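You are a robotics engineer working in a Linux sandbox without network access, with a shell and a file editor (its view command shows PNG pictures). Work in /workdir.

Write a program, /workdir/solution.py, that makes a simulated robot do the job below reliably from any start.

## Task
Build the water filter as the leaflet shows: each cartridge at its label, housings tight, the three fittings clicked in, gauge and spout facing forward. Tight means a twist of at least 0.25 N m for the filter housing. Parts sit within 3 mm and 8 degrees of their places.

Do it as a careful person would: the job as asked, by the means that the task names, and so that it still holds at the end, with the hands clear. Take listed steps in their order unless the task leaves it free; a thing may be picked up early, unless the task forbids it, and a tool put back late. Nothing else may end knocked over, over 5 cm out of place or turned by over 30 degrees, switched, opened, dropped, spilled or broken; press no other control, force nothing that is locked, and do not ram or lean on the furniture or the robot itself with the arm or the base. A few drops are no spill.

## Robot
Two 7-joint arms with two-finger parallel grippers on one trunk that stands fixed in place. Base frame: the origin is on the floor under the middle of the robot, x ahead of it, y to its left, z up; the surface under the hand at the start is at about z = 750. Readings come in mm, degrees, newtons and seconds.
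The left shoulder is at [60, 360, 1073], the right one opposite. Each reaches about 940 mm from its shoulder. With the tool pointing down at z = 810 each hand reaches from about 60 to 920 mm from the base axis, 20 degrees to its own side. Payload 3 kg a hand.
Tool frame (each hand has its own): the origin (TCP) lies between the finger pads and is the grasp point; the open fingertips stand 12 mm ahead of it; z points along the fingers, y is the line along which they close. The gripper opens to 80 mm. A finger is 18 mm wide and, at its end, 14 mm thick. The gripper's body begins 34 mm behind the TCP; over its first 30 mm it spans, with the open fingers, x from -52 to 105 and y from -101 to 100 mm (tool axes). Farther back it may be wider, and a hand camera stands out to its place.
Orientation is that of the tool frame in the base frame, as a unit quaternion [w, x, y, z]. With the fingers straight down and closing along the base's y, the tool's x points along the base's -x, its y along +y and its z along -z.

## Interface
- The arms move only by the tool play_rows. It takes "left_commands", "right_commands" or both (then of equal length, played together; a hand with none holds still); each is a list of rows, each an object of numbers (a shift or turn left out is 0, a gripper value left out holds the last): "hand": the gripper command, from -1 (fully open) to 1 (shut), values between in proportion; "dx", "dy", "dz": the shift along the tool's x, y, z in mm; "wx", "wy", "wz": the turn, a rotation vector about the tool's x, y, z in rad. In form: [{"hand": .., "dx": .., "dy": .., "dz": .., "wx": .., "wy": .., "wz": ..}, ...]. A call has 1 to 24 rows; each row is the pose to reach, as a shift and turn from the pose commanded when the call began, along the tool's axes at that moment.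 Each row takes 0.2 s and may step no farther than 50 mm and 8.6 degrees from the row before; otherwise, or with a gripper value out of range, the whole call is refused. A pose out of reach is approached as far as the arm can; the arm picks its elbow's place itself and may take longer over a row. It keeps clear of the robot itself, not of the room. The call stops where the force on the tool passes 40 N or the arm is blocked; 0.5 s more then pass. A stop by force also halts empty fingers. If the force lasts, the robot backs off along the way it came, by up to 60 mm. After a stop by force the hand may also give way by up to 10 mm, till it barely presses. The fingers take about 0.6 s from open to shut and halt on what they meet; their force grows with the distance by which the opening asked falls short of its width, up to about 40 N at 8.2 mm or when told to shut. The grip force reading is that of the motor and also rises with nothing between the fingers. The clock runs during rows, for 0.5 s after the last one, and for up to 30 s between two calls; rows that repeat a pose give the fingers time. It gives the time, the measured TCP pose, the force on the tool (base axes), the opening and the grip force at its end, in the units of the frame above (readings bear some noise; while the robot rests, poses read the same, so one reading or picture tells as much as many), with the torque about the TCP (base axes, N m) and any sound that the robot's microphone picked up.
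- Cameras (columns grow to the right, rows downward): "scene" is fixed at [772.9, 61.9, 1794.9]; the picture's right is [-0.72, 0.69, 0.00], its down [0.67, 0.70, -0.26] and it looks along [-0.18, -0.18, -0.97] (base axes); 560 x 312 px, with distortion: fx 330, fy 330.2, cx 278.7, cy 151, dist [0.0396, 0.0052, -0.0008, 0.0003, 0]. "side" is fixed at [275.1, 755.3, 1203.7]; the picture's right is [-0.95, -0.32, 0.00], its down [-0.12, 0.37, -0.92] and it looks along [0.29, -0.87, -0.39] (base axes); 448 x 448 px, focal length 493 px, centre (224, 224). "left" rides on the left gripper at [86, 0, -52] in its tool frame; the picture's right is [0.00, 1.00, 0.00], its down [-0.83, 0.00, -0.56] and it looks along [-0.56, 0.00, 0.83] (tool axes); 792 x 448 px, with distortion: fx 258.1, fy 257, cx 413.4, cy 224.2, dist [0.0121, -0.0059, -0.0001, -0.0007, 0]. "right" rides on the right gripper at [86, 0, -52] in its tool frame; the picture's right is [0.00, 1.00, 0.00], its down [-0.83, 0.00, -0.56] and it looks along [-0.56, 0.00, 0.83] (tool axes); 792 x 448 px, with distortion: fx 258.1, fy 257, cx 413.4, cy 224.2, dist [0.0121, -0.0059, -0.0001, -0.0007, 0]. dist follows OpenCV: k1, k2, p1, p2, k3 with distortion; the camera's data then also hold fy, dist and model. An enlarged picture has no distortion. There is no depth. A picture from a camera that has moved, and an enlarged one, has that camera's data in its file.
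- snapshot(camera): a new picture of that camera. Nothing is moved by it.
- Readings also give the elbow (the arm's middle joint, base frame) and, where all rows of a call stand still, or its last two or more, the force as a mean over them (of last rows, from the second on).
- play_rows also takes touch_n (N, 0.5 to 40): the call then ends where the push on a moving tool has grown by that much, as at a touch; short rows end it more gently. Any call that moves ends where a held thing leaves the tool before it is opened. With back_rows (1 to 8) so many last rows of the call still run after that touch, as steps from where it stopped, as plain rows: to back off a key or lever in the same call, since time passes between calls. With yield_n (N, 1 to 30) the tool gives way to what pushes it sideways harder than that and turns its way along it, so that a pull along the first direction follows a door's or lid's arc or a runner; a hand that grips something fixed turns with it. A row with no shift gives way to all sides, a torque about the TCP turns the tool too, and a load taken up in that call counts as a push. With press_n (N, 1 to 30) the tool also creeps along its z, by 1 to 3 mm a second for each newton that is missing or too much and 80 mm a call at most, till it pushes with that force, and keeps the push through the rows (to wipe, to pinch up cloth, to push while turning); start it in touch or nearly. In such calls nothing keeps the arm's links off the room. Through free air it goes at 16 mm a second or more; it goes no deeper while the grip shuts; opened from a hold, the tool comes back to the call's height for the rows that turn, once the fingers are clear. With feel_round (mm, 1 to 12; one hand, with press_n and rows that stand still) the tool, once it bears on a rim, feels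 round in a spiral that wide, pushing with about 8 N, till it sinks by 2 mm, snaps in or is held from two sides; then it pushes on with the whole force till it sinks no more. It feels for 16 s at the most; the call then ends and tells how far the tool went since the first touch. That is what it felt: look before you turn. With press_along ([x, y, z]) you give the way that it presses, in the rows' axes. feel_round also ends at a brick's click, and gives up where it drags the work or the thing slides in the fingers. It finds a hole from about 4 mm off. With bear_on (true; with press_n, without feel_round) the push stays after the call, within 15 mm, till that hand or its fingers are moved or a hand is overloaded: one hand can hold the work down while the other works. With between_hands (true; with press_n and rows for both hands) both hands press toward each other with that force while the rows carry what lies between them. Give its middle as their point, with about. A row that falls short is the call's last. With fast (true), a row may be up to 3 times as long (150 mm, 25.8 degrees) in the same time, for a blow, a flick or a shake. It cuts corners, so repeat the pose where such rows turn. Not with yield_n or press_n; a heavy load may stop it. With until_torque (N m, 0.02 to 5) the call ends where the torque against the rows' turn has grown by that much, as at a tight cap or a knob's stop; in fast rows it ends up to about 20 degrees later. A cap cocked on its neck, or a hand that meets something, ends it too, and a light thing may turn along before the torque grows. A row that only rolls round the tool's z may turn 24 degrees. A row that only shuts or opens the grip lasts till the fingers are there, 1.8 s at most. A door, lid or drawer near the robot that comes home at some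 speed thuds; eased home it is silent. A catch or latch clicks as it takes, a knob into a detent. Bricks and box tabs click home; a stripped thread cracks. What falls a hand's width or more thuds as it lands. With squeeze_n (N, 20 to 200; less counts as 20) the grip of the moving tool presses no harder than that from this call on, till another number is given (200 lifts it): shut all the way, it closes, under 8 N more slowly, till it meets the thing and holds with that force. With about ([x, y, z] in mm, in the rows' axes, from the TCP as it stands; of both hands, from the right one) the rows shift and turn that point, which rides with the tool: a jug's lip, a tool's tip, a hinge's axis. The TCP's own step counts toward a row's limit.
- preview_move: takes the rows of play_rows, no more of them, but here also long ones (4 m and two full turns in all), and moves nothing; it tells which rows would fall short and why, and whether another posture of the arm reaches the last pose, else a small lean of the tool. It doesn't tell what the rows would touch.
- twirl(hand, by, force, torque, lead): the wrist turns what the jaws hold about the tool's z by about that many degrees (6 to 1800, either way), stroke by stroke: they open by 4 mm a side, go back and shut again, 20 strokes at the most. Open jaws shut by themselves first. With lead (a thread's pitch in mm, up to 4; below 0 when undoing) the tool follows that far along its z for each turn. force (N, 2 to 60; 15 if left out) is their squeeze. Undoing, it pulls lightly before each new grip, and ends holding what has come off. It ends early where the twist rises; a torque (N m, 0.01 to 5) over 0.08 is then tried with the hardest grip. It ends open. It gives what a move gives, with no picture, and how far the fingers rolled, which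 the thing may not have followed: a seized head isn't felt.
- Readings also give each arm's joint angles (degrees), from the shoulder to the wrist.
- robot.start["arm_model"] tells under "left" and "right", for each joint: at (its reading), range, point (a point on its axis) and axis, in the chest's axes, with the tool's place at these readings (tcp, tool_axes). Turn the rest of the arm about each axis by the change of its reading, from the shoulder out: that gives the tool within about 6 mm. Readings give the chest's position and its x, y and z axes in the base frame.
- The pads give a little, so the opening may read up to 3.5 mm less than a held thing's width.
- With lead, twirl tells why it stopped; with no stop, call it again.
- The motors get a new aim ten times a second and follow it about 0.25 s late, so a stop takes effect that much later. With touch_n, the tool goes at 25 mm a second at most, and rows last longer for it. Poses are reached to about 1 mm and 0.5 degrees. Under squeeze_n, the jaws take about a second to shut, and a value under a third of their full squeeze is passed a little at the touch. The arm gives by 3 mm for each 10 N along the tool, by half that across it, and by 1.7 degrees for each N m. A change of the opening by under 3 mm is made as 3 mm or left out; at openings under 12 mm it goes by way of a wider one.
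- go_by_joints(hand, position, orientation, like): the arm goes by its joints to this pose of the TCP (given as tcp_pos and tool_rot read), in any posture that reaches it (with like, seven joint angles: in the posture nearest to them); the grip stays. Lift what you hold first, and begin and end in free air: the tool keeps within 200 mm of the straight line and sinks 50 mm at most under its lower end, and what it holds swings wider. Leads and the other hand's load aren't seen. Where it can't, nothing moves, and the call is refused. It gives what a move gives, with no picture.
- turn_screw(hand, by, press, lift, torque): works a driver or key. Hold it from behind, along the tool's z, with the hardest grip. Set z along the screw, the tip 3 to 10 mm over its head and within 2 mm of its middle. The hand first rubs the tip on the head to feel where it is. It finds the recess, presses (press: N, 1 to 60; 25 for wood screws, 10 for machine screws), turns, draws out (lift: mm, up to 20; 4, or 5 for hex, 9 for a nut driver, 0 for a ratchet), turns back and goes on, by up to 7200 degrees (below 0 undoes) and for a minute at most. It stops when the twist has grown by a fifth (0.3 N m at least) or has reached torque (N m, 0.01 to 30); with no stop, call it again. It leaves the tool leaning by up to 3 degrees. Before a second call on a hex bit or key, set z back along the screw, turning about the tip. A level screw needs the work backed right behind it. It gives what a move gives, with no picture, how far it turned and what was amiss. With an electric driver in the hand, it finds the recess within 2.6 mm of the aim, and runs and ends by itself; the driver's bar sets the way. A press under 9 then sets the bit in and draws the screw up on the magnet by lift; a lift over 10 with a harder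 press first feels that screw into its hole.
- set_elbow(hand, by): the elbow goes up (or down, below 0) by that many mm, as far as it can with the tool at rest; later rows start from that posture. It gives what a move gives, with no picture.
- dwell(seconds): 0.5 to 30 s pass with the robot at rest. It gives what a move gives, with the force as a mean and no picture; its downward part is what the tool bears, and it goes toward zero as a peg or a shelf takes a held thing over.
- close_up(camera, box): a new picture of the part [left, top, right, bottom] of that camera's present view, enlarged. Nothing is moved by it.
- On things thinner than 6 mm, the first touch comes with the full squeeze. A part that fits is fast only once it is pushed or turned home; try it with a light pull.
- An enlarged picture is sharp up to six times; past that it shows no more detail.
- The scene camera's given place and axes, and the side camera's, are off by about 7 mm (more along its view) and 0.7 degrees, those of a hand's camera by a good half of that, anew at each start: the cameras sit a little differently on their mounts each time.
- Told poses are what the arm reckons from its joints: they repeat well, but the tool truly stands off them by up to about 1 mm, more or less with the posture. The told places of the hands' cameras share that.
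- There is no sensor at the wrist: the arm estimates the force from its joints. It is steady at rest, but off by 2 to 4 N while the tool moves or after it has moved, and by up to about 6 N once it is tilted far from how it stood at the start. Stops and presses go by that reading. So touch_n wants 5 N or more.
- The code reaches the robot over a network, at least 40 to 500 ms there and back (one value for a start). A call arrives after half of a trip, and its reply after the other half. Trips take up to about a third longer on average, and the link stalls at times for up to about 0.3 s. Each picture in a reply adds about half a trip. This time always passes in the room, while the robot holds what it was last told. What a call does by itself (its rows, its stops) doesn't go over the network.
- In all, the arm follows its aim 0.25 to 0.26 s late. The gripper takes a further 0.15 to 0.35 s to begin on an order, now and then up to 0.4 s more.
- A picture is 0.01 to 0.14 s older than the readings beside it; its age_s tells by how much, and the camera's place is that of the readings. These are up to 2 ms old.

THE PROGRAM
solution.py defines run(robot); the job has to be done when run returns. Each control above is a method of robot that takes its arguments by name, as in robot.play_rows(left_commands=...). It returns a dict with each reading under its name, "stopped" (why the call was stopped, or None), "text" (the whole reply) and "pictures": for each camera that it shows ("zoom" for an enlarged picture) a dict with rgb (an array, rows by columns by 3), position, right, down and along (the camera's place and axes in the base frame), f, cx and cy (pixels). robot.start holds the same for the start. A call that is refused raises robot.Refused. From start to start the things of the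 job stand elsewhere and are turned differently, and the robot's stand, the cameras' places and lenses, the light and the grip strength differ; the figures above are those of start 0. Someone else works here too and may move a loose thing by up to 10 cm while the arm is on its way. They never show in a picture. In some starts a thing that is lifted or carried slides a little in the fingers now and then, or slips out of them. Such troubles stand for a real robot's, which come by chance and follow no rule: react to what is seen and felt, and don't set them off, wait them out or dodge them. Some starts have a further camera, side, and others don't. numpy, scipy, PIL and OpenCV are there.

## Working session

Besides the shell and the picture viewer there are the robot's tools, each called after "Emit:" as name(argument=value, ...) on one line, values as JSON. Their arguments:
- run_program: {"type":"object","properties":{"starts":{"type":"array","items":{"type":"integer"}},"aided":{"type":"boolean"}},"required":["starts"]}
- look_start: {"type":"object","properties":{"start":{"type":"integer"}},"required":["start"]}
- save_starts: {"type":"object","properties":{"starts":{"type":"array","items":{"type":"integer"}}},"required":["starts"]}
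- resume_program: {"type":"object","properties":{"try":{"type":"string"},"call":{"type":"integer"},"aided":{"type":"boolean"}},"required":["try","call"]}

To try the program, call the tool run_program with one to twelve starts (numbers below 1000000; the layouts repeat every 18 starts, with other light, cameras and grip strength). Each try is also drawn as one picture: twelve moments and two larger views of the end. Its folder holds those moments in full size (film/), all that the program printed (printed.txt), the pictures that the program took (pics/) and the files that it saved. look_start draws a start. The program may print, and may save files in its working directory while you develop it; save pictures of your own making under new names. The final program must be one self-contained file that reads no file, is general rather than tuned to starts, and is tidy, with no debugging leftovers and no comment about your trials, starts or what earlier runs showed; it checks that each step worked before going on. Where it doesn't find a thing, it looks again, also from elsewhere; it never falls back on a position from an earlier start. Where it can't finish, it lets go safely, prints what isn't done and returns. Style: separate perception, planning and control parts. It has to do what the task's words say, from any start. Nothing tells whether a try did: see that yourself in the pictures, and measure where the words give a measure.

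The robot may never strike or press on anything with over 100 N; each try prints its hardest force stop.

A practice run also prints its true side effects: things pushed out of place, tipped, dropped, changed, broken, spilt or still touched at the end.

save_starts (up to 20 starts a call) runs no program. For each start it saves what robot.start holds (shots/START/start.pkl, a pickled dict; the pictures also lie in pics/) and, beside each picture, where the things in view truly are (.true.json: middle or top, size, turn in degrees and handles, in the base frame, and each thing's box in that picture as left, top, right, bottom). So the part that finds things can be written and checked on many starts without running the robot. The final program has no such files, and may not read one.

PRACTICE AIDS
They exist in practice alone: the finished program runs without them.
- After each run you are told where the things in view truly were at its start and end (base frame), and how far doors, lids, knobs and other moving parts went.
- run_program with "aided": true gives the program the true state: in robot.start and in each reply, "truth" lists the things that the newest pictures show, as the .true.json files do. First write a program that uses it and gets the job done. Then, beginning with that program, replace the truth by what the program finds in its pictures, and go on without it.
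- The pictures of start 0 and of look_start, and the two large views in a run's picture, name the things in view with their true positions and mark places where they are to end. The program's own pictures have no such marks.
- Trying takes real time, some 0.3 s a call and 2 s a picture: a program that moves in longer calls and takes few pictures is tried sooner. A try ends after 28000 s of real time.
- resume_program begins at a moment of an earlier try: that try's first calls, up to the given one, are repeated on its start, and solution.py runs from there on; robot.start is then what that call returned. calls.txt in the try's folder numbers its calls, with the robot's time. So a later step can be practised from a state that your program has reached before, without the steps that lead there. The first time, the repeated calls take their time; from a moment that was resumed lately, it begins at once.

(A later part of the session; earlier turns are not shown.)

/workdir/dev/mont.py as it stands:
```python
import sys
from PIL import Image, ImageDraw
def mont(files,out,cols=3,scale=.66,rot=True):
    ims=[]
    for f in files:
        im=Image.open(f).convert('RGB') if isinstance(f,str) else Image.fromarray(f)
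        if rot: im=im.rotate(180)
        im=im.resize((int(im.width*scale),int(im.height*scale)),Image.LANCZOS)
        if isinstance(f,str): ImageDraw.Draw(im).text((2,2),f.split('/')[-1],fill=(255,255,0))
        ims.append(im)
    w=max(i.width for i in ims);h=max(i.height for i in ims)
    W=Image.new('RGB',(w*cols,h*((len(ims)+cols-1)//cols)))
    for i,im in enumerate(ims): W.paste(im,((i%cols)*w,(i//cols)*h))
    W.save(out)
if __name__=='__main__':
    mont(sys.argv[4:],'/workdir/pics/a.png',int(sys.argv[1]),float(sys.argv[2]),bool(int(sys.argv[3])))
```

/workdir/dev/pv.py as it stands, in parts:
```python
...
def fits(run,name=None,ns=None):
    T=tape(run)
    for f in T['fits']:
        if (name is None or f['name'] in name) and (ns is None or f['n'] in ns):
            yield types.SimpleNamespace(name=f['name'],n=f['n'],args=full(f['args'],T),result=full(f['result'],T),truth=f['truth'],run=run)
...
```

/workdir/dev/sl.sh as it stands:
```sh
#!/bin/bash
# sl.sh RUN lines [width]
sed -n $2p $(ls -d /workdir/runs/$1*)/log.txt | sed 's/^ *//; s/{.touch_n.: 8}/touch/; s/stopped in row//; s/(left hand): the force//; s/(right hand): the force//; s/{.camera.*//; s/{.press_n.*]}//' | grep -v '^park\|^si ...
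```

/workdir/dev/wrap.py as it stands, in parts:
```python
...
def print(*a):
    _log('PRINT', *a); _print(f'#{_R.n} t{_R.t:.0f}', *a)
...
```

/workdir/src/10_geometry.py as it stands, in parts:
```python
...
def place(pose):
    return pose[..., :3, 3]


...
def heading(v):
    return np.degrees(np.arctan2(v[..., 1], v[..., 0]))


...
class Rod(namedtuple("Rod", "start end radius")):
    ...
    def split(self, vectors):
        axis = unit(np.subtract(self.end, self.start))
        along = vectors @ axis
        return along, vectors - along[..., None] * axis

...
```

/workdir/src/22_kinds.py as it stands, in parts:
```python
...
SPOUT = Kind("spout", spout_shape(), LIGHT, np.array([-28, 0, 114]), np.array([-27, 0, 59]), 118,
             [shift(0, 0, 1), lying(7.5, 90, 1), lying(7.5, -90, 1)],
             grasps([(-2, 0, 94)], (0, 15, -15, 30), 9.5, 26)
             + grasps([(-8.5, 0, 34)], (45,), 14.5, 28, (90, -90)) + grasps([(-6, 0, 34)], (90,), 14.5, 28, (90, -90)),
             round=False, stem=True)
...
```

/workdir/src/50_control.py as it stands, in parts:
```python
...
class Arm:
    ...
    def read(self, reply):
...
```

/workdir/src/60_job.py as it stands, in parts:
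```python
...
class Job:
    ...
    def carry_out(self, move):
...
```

```bash
cd /workdir/dev; grep -n "PRINT\|carry_out(Move(gau" ../runs/023_start46/log.txt | cut -c1-300; n=$(grep -n "#661 " ../runs/023_start46/log.txt | head -1 | cut -d: -f1); ./sl.sh 023_start46 $((n-8)),$((n+1)) 200; grep -A2 "find_parts(gau" ../runs/023_start46/log.txt | grep "gauge\[" ; n=$(grep -n "carry_out(Move(spout" ../runs/023_start51/log.txt | head -1 | cut -d: -f1); ./sl.sh 023_start51 $n,\$ 200 | head -48
```

```text
335:PRINT Setback: the carbon is not where it was.
1210:PRINT Setback: no gauge is seen where a hand can take it.
1255:carry_out(Move(gauge[560.1, 256.8, 763.8] z[-0.59, 0.8, -0.06] yaw136 s0.63 left cost15.3 slant45 w37.5 pick[551.4 268.3 770.4 z[0.45, -0.598, -0.664] yaw-54.1] drop[577.8 144.0 801.0 z[-0.612, -0.354, -0.707] yaw30.0] stop))
1291:PRINT Setback: no gauge is seen where a hand can take it.
1336:carry_out(Move(gauge[560.1, 255.5, 764.2] z[-0.6, 0.8, -0.04] yaw140 s0.69 left cost14.7 slant45 w37.5 pick[551.4 266.9 771.2 z[0.447, -0.584, -0.677] yaw-53.7] drop[576.9 143.4 801.0 z[-0.612, -0.354, -0.707] yaw30.0] stop))
1360:carry_out(Move(gauge[560.2, 255.3, 763.6] z[-0.63, 0.78, -0.0] yaw-111 s0.69 left cost15.5 slant45 w37.5 pick[551.5 266.3 771.0 z[0.441, -0.556, -0.704] yaw-50.8] drop[563.9 143.4 801.0 z[0.612, -0.354, -0.707] yaw150.0] stop))
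1403:carry_out(Move(gauge[571.5, 138.2, 787.0] z[0.0, 0.0, 1.0] yaw-30 s1.00 left cost3.7 slant15 w16 pick[571.5 138.2 806.0 z[-0.129, -0.224, -0.966] yaw60.0] drop[778.3 102.5 832.8 z[0.0, -0.26, -0.966] yaw90.1] GOAL))
1421:PRINT Setback: a part slipped out of the fingers.
1457:PRINT Setback: no gauge is seen where a hand can take it.
1499:carry_out(Move(gauge[565.9, 219.9, 785.5] z[-0.01, -0.0, 1.0] yaw-169 s0.31 left cost5.1 slant15 w16 pick[565.8 219.9 804.5 z[-0.043, 0.255, -0.966] yaw100.7] drop[778.3 102.5 832.8 z[0.0, -0.26, -0.966] yaw-89.9] GOAL))
1508:PRINT Setback: the gauge is not where it was.
1544:PRINT Setback: no gauge is seen where a hand can take it.
1548:PRINT Not done: gauge, spout.
= [570.8 138.2 805.9 z[-0.143, -0.232, -0.962] yaw60.6]
#657 t1356 l 1r dx0.34 dy-0.21 dz0.31 wx0.01 wy-0.01 wz-0.01  -> [575.7, 147.9, 884.1] F[0.1, 0.4, -0.3] T[-0.23, -0.5, 0.03] w30.0 
#658 t1361 l 20r dx12.19 dy0.38 dz78.10 touch -> [570.9, 139.3, 805.7] F[-0.8, -0.1, -0.9] T[-0.21, -0.45, 0.07] w30.0 
#659 t1362 l 1r hand1.00  -> [570.9, 139.4, 805.7] F[-1.0, -0.3, -0.8] T[-0.23, -0.5, 0.07] w15.5 
#660 t1364 l 4r dx-4.39 dy0.06 dz-15.48 wz0.00 touch -> [570.8, 139.7, 821.2] F[0.0, 0.4, -1.7] T[-0.22, -0.27, 0.01] w15.5 
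set_down(left, [778.3 102.4 782.8 z[0.0, 0.001, 1.0] yaw0.1], Goal(gauge y140 open 0))
#661 t1365 l 18r dx13.50 dy208.36 dz-138.58 wx-0.15 wy0.01 wz-0.50  -> [571.6, 139.6, 892.0] F[-0.9, 0.1, 0.5] T[-0.17, -0.49, 0.15] w0.0 STOP  4 (left hand): the held t
PRINT Setback: a part slipped out of the fingers.
          gauge[559.9, 255.2, 763.8] z[-0.6, 0.8, -0.02] yaw155 s0.68 cpu6
          gauge[559.9, 256.5, 762.8] z[-0.61, 0.79, -0.07] yaw132 s0.73 cpu5
          gauge[560.1, 256.8, 763.8] z[-0.59, 0.8, -0.06] yaw136 s0.63
          gauge[560.1, 255.5, 764.2] z[-0.6, 0.8, -0.04] yaw140 s0.69 cpu6
          gauge[565.9, 219.9, 785.5] z[-0.01, -0.0, 1.0] yaw-169 s0.31 cpu6
carry_out(Move(spout[492.2, -271.8, 815.1] z[-0.02, 0.05, 1.0] yaw2 s0.68 right cost2.6 slant0 w9.5 pick[516.6 -269.4 850.5 z[0.018, -0.046, -0.999] yaw-178.2] drop[620.6 -174.2 877.6 z[-0.004, -0.002
#608 t1269 r 4r dx-88.53 dy41.75 dz145.84 wx0.05 wy-0.02 wz-0.03  -> [517.6, -338.2, 932.8] F[0.0, 0.3, -1.7] T[0.0, -0.09, 0.07] w63.9 
#609 t1271 r 1r hand0.35  -> [517.3, -337.2, 933.0] F[0.5, -0.5, -2.4] T[0.04, -0.08, 0.0] w25.7 
#610 close_up pic117 
#611 t1274 r 2r dx-0.05 dy69.91 dz-0.17  -> [515.0, -267.5, 930.6] F[2.6, -0.7, -1.0] T[0.2, 0.05, 0.07] w25.7 
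#612 close_up pic118 
= spout[493.1, -270.0, 814.9] z[0.0, -0.0, 1.0] yaw-0 s0.73 | true [493.0, -270.0, 815.0] err [ 0.13  0.04 -0.11]
= [518.2 -270.1 849.8 z[-0.002, 0.001, -1.0] yaw179.8]
#613 t1276 r 1r dx-2.38 dy-2.54 dz-0.27 wx-0.05 wy0.02 wz0.03  -> [518.0, -269.6, 930.8] F[1.2, 1.2, -0.8] T[-0.05, 0.14, -0.1] w25.7 
#614 t1281 r 20r dx0.02 dy-0.31 dz81.28 touch -> [517.3, -269.9, 850.1] F[2.8, 0.0, -1.5] T[0.02, 0.11, 0.01] w25.7 
#615 t1282 r 1r dx-0.12 dy-0.08 dz-0.50  -> [517.3, -270.0, 849.6] F[3.5, 1.0, -1.6] T[-0.1, 0.27, -0.04] w25.7 
#616 t1283 r 1r hand1.00  -> [517.3, -270.0, 849.6] F[3.5, 0.8, -1.8] T[-0.08, 0.26, -0.04] w9.6 
#617 t1285 r 4r dx0.21 dy0.11 dz-15.75 touch -> [517.4, -270.3, 865.9] F[2.1, -0.1, -3.1] T[0.13, 0.16, 0.05] w9.6 
set_down(right, [622.3 -174.3 783.6 z[0.004, 0.002, 1.0] yaw-0.1], Goal(spout y-140 open 0))
#618 t1288 r 11r dx-127.22 dy96.04 dz-45.65  -> [645.5, -174.5, 911.2] F[1.6, 0.7, -1.3] T[0.04, 0.05, 0.02] w9.6 
#619 close_up pic119 
look_at_held(spout, [-2.2 0.0 94.2 z[-0.002, 0.001, -1.0] yaw-179.9], [516.6 -269.4 850.5 z[0.018, -0.046, -0.999] yaw-178.2])
= [-2.2 0.0 94.2 z[-0.002, 0.001, -1.0] yaw-179.9] s0.71
#620 close_up pic120 
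= [658.9 -34.9 781.6 z[0.003, 0.001, 1.0] yaw-0.2] s0.73
= [624.3 -175.0 783.8 z[0.003, 0.001, 1.0] yaw-0.2]
#621 t1291 r 2r dx23.23 dy-0.71 dz0.58  -> [622.4, -175.8, 910.5] F[1.2, 0.2, -2.4] T[0.18, -0.03, 0.04] w9.6 
#622 t1293 r 11r dx0.12 dy0.20 dz39.23 touch -> [621.8, -175.2, 886.4] F[1.3, 1.4, -0.9] T[-0.07, 0.16, 0.07] w9.6 STOP  7 
#623 t1295 r 7r dx-0.03 dy0.10 dz14.84 wy-0.00 touch -> [621.8, -175.1, 886.1] F[1.8, 1.6, -1.7] T[0.0, 0.14, 0.01] w9.6 STOP  3 
feel_round()
#624 t1313 r 4r   -> [622.8, -176.1, 874.5] F[2.0, 3.8, 5.1] T[0.34, 0.04, -0.08] w9.6 
#625 t1314 r 2r dx-0.60 dy-0.61 dz3.54 touch -> [623.1, -176.2, 874.3] F[0.2, 2.5, 12.6] T[0.14, 0.25, -0.03] w9.6 
push_down()
#626 t1315 r 2r dx0.01 dy-0.02 dz2.00  -> [622.6, -175.3, 873.1] F[-3.9, 2.5, 16.0] T[0.23, 0.06, 0.09] w9.6  heard: snap
#627 t1316 r 1r dx-0.00 dy0.01 dz-0.80  -> [622.7, -175.3, 873.1] F[-2.2, 2.5, 13.7] T[0.28, 0.06, 0.1] w9.6 
let_go(right, Goal(spout y-140 open 0))
#628 t1319 r 1r hand0.35  -> [622.6, -175.3, 873.1] F[1.5, 0.6, -0.5] T[0.11, 0.1, 0.07] w26.4 
#629 t1320 r 3r dx0.20 dy0.27 dz-34.90  -> [622.1, -177.3, 901.2] F[0.8, 1.9, -2.4] T[-0.14, -0.02, 0.05] w26.4 
make_safe()
#630 t1322 r 3r dx-0.28 dy-0.25 dz-42.76  -> [622.0, -178.2, 943.6] F[1.2, 0.8, -1.0] T[0.13, 0.06, 0.08] w26.4 
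#631 t1324 r 8r dx191.60 dy-201.00 dz-138.89 wx0.01 wy0.01  -> [429.1, -378.9, 1080.7] F[1.8, 1.4, -2.4] T[-0.04, 0.14, -0.02] w26.4 
make_safe()
PRINT The water filter is built.
```

View /workdir/runs/023_start51/film.png

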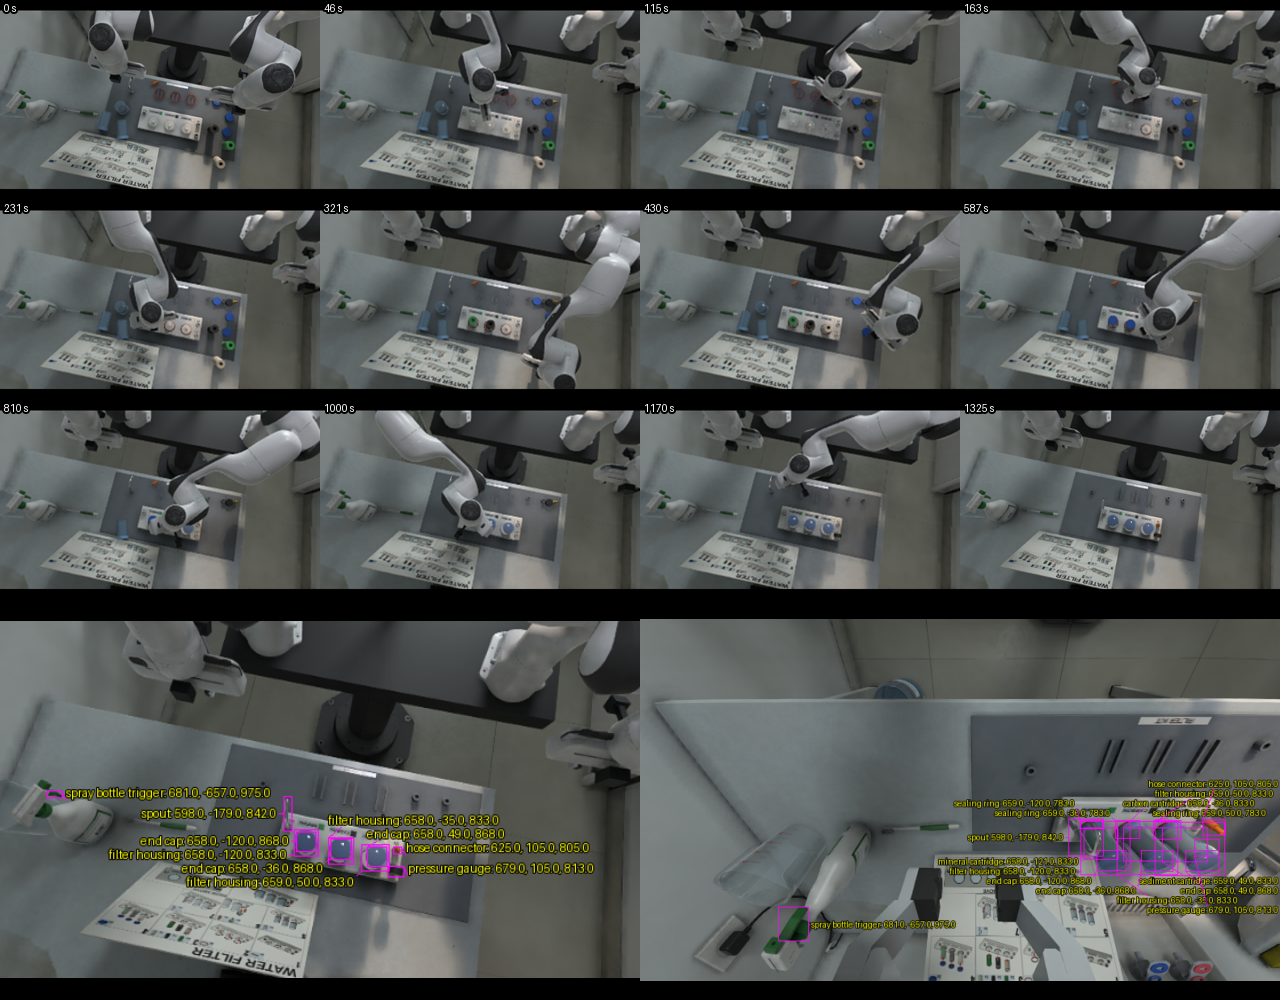

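```bash
cd /workdir/dev; cat > ins.py <<'EOF'
import re,glob,sys
for f in sorted(glob.glob(f'/workdir/runs/{sys.argv[1]}*/log.txt')):
    L=open(f).read().split('\n');i=0
    for i,l in enumerate(L):
        m=re.search(r'set_down\((\w)\w+, \[.*?(Goal\((gauge|connector|spout)|None)',l)
        if not m: continue
        mv=next(x for x in L[i::-1] if 'carry_out(' in x); nm=re.search(r'Move\((\w+)',mv)[1]
        d=re.search(r'drop\[\S+ \S+ (\S+)',mv)[1]; sl=re.search(r'slant(\d+)',mv)[1]
        if not m[3] and not (nm in('gauge','connector','spout') and ' 756.0 ' in l): continue
        out=[];seen=False
        for x in L[i+1:]:
            if re.search('let_go|PRINT',x): out+=['FAIL']*('PRINT' in x);break
            if 'look_at_held' in x: out.append('|')
            k=re.search(r'-> \[(\S+), (\S+), (\S+)\] F\[\S+ \S+ (\S+)\]',x)
            if k and ('touch' in x or 'feel_round' in x or 'snap' in x):
                out.append(('FR' if 'feel_round' in x else 'snap' if 'snap' in x else '')+f'{float(k[3])-float(d):.1f}'+(f'({float(k[4]):.0f}N)' if 'snap' in x else ''))
        print(f.split('/')[-2][-2:],m[1],nm[:5],'port' if m[3] else 'hold','sl'+sl,*out)
EOF
python ins.py 023; python - <<'EOF'
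from pv import *
for r in '49 50 51 52 53'.split():
    for f in fits('023_start'+r,['look_at_held']):
        if f.args[0] is SPOUT: print(r,f.n,[(t['centre'],t['yaw'],t['tilt']) for t in f.truth if 'spout' in t['name']],place(f.args[-1].tool), heading(f.args[-1].tool[:3,0]).round(1))
EOF
```

```text
46 l conne port sl45 | 10.8 6.7 5.8 snap-0.6(14N)
46 l gauge hold sl45 | 10.9 10.6 FR-0.8 -0.8
46 l gauge port sl15 FAIL
49 l gauge port sl15 | 8.9 -0.3 snap-1.5(18N)
49 l conne port sl45 | 9.7 4.7 4.2 snap-1.3(8N)
49 r spout port sl0 | 8.3 -1.2 snap-2.3(17N)
50 l conne port sl45 | 10.7 10.3 FR4.5 4.4 snap-0.6(11N)
50 l gauge hold sl45 | 11.7 11.0 FR-0.3 -0.3
50 l gauge port sl15 | 9.1 -0.1 snap-1.4(20N)
50 r spout port sl0 | 8.4 7.7 FR-1.4 -1.4 snap-3.1(14N)
51 l gauge hold sl45 | 0.2
51 l gauge port sl15 | 9.4 9.3 FR-0.2 -0.1 snap-1.7(22N)
51 l conne port sl45 | 9.0 5.6 4.4 snap-2.0(13N)
51 r spout port sl0 | 8.8 8.5 FR-3.1 -3.3 snap-4.5(16N)
52 l gauge hold sl45 | 11.0 10.7 FR-0.6 -0.6
52 l gauge port sl15 | 6.4 0.0 snap-1.4(14N)
52 l conne port sl45 | 10.3 9.9 FR3.9 3.9 snap-1.5(14N)
52 r spout port sl0 | 8.4 -0.8 snap-2.2(17N)
53 l gauge hold sl45 | -0.1
53 l gauge port sl15 | 10.4 10.2 10.5 FR0.7 0.7 snap-0.6(20N)
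53 l conne port sl45 | 10.5 10.1 FR4.4 4.4 snap-0.7(14N)
53 r spout port sl0 | 8.0 -1.0 snap-2.2(17N)
49 614 [([619.0, -78.0, 877.0], -90.0, 1)] [643.08 -76.88 911.98] 179.9
50 640 [([623.0, -127.0, 877.0], -90.0, 1)] [ 647.71 -125.76  912.12] 179.9
51 619 [([621.0, -175.0, 877.0], -90.0, 1)] [ 645.49 -174.77  911.36] 179.9
52 622 [([623.0, -24.0, 877.0], -90.0, 1)] [647.39 -24.18 912.23] -179.7
53 602 [([623.0, -77.0, 877.0], -90.0, 1)] [647.39 -75.99 911.86] -180.0
```

```bash
cd /workdir; ls; wc -l src/*.py; cat src/10_geometry.py src/22_kinds.py
```

```text
data
dev
old
pics
runs
shots
solution.py
src
start0
  175 src/10_geometry.py
  180 src/20_shapes.py
  152 src/22_kinds.py
  193 src/30_edges.py
  302 src/32_find.py
  274 src/40_plan.py
  186 src/50_control.py
  422 src/60_job.py
 1884 total
"""Build the water filter of the leaflet with the two-armed robot.

Lengths are mm and angles degrees; a pose is a 4 x 4 matrix.  The file has six parts:
geometry, the kit (shapes and grasps), perception, planning, control and the job.
"""
import contextlib
import functools
import itertools
import math
import re
from collections import namedtuple
from dataclasses import dataclass, field

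import cv2
import numpy as np
from scipy.interpolate import CubicSpline
from scipy.spatial.transform import Rotation

cv2.setNumThreads(1)

# ======================================================================================
# Geometry
# ======================================================================================

X, Y, Z = np.eye(3)
SAME = np.eye(4)
norm, inverse = np.linalg.norm, np.linalg.inv


def unit(v):
    return v / np.maximum(norm(v, axis=-1, keepdims=True), 1e-9)


def shift(x, y=None, z=None):
    pose = np.eye(4)
    pose[:3, 3] = x if y is None else (x, y, z)
    return pose


def turn(axis, degrees):
    pose = np.eye(4)
    pose[:3, :3] = cv2.Rodrigues(np.asarray(axis, float) * math.radians(degrees))[0]
    return pose


def around(point, rotation):
    return shift(point) @ rotation @ shift(-np.asarray(point, float))


def carry(pose, points):
    return np.asarray(points, float) @ pose[:3, :3].T + pose[:3, 3]


def place(pose):
    return pose[..., :3, 3]


def rotation_vector(pose):
    return Rotation.from_matrix(pose[:3, :3]).as_rotvec()


def twist(step, pivot):
    """The motion made of a shift step[:3] and a turn step[3:] (rad) about pivot."""
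    return shift(step[:3]) @ around(pivot, turn(step[3:], math.degrees(1)))


def untwist(motion, pivot):
    return np.r_[carry(motion, pivot) - pivot, rotation_vector(motion)]


def dot(a, b):
    return (a * b).sum(-1)


def angle_between(a, b):
    return np.degrees(np.arccos(np.clip(dot(unit(a), unit(b)), -1, 1)))


def tilt(a, b):
    """The shortest turn from one direction to another."""
    return turn(unit(np.cross(a, b)), angle_between(a, b))


def gap(a, b):
    """The mm and the degrees between two poses."""
    return norm(place(a) - place(b)), math.degrees(norm(rotation_vector(inverse(a) @ b)))


def heading(v):
    return np.degrees(np.arctan2(v[..., 1], v[..., 0]))


def at_height(pose, height):
    return shift(0, 0, height - pose[2, 3]) @ pose


def level(pose):
    return shift(place(pose)) @ turn(Z, heading(pose[:3, 0]))


def wrapped(degrees, middle=0):
    return (degrees - middle + 180) % 360 - 180 + middle


def circle(count):
    a = np.arange(count) * 2 * math.pi / count
    return np.c_[np.cos(a), np.sin(a), 0 * a]


def lattice(*axes):
    return np.stack(np.meshgrid(*axes, indexing="ij"), -1).reshape(-1, len(axes)).astype(float)


def spaced(low, high, step):
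    return np.linspace(low, high, math.ceil((high - low) / step) + 1)


def patch(half, step):
    """Level offsets that cover a square."""
    ticks = np.arange(-round(half / step), round(half / step) + 1) * step
    return lattice(ticks, ticks, [0])


class Rod(namedtuple("Rod", "start end radius")):
    """A solid cylinder with flat ends."""

    def at(self, pose):
        return Rod(carry(pose, self.start), carry(pose, self.end), self.radius)

    def split(self, vectors):
        axis = unit(np.subtract(self.end, self.start))
        along = vectors @ axis
        return along, vectors - along[..., None] * axis

    def distance(self, points):
        along, across = self.split(points - self.start)
        half = math.dist(self.start, self.end) / 2
        a, b = np.abs(along - half) - half, norm(across, axis=-1) - self.radius
        return np.hypot(np.maximum(a, 0), np.maximum(b, 0)) + np.minimum(np.maximum(a, b), 0)

    def skin(self, step):
        length = math.dist(self.start, self.end)
        hoop = circle(math.ceil(2 * math.pi * self.radius / step))
        wall = [self.radius * hoop + z * Z for z in spaced(0, length, step)]
        ends = [radius * hoop + z * Z for radius in spaced(0, self.radius, step)[:-1] for z in (0, length)]
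        return carry(shift(self.start) @ tilt(Z + 1e-6 * X, self.end - self.start), np.vstack(wall + ends))

    def hides(self, points, eye, skin=0.7):
        pz, pr = self.split(points - self.start)
        dz, dr = self.split(eye - points)
        a, b = (dr * dr).sum(1) + 1e-9, (pr * dr).sum(1)
        square = b * b - a * ((pr * pr).sum(1) - (self.radius - skin) ** 2)
        root = np.sqrt(np.maximum(square, 0))
        dz = np.where(np.abs(dz) < 1e-9, 1e-9, dz)
        near, far = (skin - pz) / dz, (math.dist(self.start, self.end) - skin - pz) / dz
        first = np.maximum(np.maximum((-b - root) / a, np.minimum(near, far)), 0)
        last = np.minimum(np.minimum((-b + root) / a, np.maximum(near, far)), 1)
        return last > first


class Block(namedtuple("Block", "low high pose", defaults=[SAME])):
    """A solid box between two corners, given in the frame pose."""

    def at(self, pose):
        return Block(self.low, self.high, pose @ self.pose)

    def skin(self, step):
        ticks = [spaced(low, high, step) for low, high in zip(self.low, self.high)]
        faces = [lattice(*ticks[:k], ticks[k][[0, -1]], *ticks[k + 1:]) for k in range(3)]
        return carry(self.pose, np.vstack(faces))


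DOWN = turn(Y, 180)  # the tool pointing down, its camera toward the robot



# What stands about: in the board's frame, and in the base's.
LEAFLET = shift(183, -240, -5) @ turn(Y, -54.1)  # its x runs up the sheet
FURNITURE = [
    Block((-170, -350, -1), (170, 350, 0)),
    Block((0, -212, 0), (330, 212, 1), LEAFLET),
    Block((328, 40, 380), (450, 290, 400)),  # the water dispenser
    Block((70, -580, 0), (110, -375, 14)),  # a toothbrush
    Rod(np.array([90, -623, 0]), np.array([90, -623, 260]), 75),  # a spray bottle
    *[Block(rail + (-34, -12.5, 0), rail + (34, 12.5, 7.5)) for rail in RAILS],
    *[Rod(spot, spot + 13 * Z, 10) for spot in HOLDERS.values()]]
BASE_SOLIDS = [
    Block((-73.5, -160, -1), (43.5, 160, 0)),
    *[Rod(seat, seat + height * Z, radius) for seat in SEATS for height, radius in ((14, 23.5), (30, 7))],
    *[Rod(port, port + 13.5 * Z, 10) for port in PORTS.values()]]

# A grasp is the tool's pose in a part's frame; slant is the angle between fingers and part.
Grasp = namedtuple("Grasp", "pose width opening slant")


def grasps(points, slants, width, opening, spins=(0,), rolls=(0,)):
    """Grasps at points of a part, spun about the part's axis and rolled about the tool's."""
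    return [Grasp(turn(Z, spin) @ shift(point) @ turn(Y, -slant) @ DOWN @ turn(Z, roll + side),
                  width, opening, abs(slant))
            for point, slant, spin, roll, side in itertools.product(points, slants, spins, rolls, (0, 180))]


def fingertip_depth(slant):
    """How far slanted fingers reach below the TCP."""
    return 12 * math.cos(math.radians(slant)) + 9 * math.sin(math.radians(slant))


@dataclass(eq=False)
class Kind:
    """A sort of part.  Its z runs from the end that goes in first to the other end."""
    name: str
    shape: Shape
    key: np.ndarray  # its telltale colour,
    spot: np.ndarray  # and a point that has this colour
    middle: np.ndarray
    size: float
    rests: list  # poses in which it lies still on a surface at z = 0
    grasps: list
    count: int = 1
    round: bool = True  # whether a turn about its z makes no difference
    stem: bool = False  # whether it is a fitting, which stands only in a holder

    def outline(self):
        return np.vstack([solid.skin(6) for solid in self.shape.solids or [Rod(-2 * Z, 2 * Z, 28.5)]])


def lying(height, roll=0, dip=0):
    return shift(0, 0, height) @ turn(Y, 90 + dip) @ turn(Z, roll)


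def cartridge(name, key):
    return Kind(name, cartridge_shape(key), key, 45 * Z, 38 * Z, 76, [SAME, lying(20)],
                grasps([61 * Z], (0, 15, 30, 45, 55), 39, 58) + grasps([28 * Z, 48 * Z], (70, 90), 39, 56))


RINGS = Kind("ring", RING, RED, 0 * Z, 0 * Z, 56, [shift(0, 0, 10), shift(0, 0, 2)], [
    grasp for slant in (0, 10, 20) for y in (26.3, -26.3)
    for grasp in grasps([(0, y, fingertip_depth(slant) - 1.3)], [slant], 4.5, 16)], count=3)
SEDIMENT, CARBON, MINERAL = cartridge("sediment", BEIGE), cartridge("carbon", DARK), cartridge("mineral", GREEN)
CAPS = Kind("cap", CAP, BLUE, 8 * Z, 6 * Z, 46, [SAME], [
    grasp for slant in (0, 12, 24)
    for grasp in grasps([(fingertip_depth(slant) + 1.5) * Z], [slant], 45, 60)], count=3)
HOUSINGS = Kind("housing", housing_shape(), PALE_BLUE, 47 * Z, 47.5 * Z, 95, [SAME, lying(28, dip=0.6)],
                grasps([79 * Z], (0, 15, 30), 54, 68) + grasps([(-2, 0, 82)], (40, 50), 54, 68)
                + grasps([(-2, 0, z) for z in (28, 47, 66)], (70, 90), 54, 66), count=3)
GAUGE = Kind("gauge", gauge_shape(), BRASS, 14 * Z, 31 * Z, 62,
             [shift(0, 0, 1), lying(8.6, 0, 0.6), lying(8.6, 180, 0.6)],
             grasps([50 * Z], (0, 15, 28), 16, 30, (90, -90)) + grasps([(-7.5, 0, 45)], (45,), 37.5, 50, (0, 180))
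             + grasps([(-5, 0, 43.5)], (90,), 37.5, 50, (0, 180), range(-45, 46, 15)), round=False, stem=True)
CONNECTOR = Kind("connector", connector_shape(), ORANGE, 23 * Z, 23 * Z, 46, [shift(0, 0, 1), lying(9, dip=2)],
                 grasps([31 * Z], (0, 15, 30), 15.5, 28) + grasps([(-7.5, 0, 30)], (45,), 15.5, 28)
                 + grasps([(-5, 0, z) for z in (14, 23, 32)], (90,), 15.8, 25)
                 + grasps([(-6.8, 0, 23)], (90,), 45, 55, rolls=(90,)), stem=True)
SPOUT = Kind("spout", spout_shape(), LIGHT, np.array([-28, 0, 114]), np.array([-27, 0, 59]), 118,
             [shift(0, 0, 1), lying(7.5, 90, 1), lying(7.5, -90, 1)],
             grasps([(-2, 0, 94)], (0, 15, -15, 30), 9.5, 26)
             + grasps([(-8.5, 0, 34)], (45,), 14.5, 28, (90, -90)) + grasps([(-6, 0, 34)], (90,), 14.5, 28, (90, -90)),
             round=False, stem=True)
CARTRIDGES = [SEDIMENT, CARBON, MINERAL]
KINDS = [RINGS, CAPS, CONNECTOR, MINERAL, HOUSINGS, GAUGE, CARBON, SEDIMENT, SPOUT]


def in_holder(kind, pose):
    return kind.stem and pose[2, 2] > 0.5


@dataclass(eq=False)
class Part:
    kind: Kind
    pose: np.ndarray
    score: float = 1.0

    @property
    def middle(self):
        return carry(self.pose, self.kind.middle)

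    @property
    def upright(self):
        return self.pose[2, 2] > 0.85

    @property
    def solids(self):
        return [solid.at(self.pose) for solid in self.kind.shape.solids]

    @property
    def outline(self):
        return carry(self.pose, self.kind.outline)


OPEN, PLACED, DONE = "open", "placed", "done"  # a placed part has yet to be made fast and checked


@dataclass(eq=False)
class Goal:
    """A part's place on the base: heights are those of the part's lower end."""
    kind: Kind
    spot: np.ndarray
    entry: float  # where it meets what it goes onto,
    landing: float  # where it is let go,
    home: float  # and where it ends
    state: str = OPEN
    turned: float = 0  # how far a housing has been screwed

    @property
    def play(self):
        """A part that stops less than this above its landing is past the entry."""
        return min(0.6 * (self.entry - self.landing), 20)

    def pose(self, base, height):
        return base @ shift(self.spot + height * Z)

    def part(self, base):
        return Part(self.kind, self.pose(base, self.home if self.state == DONE else self.landing))


def leaflet_steps(labels):
    """The leaflet's steps in their order; within a step the order is free."""
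    return [
        [Goal(RINGS, seat, 32, 15.5, 2) for seat in SEATS],
        [Goal(kind, seat, 30, 14, 14) for kind, seat in zip(labels[::-1], SEATS[::-1])],
        [Goal(CAPS, seat, 90, 81, 81) for seat in SEATS[::-1]],
        [Goal(HOUSINGS, seat, 93, 12, 4.5) for seat in SEATS],
        [Goal(kind, PORTS[kind.name], 14, 2, 1) for kind in (GAUGE, CONNECTOR)],
        [Goal(SPOUT, PORTS["spout"], 14, 2, 1)]]
```

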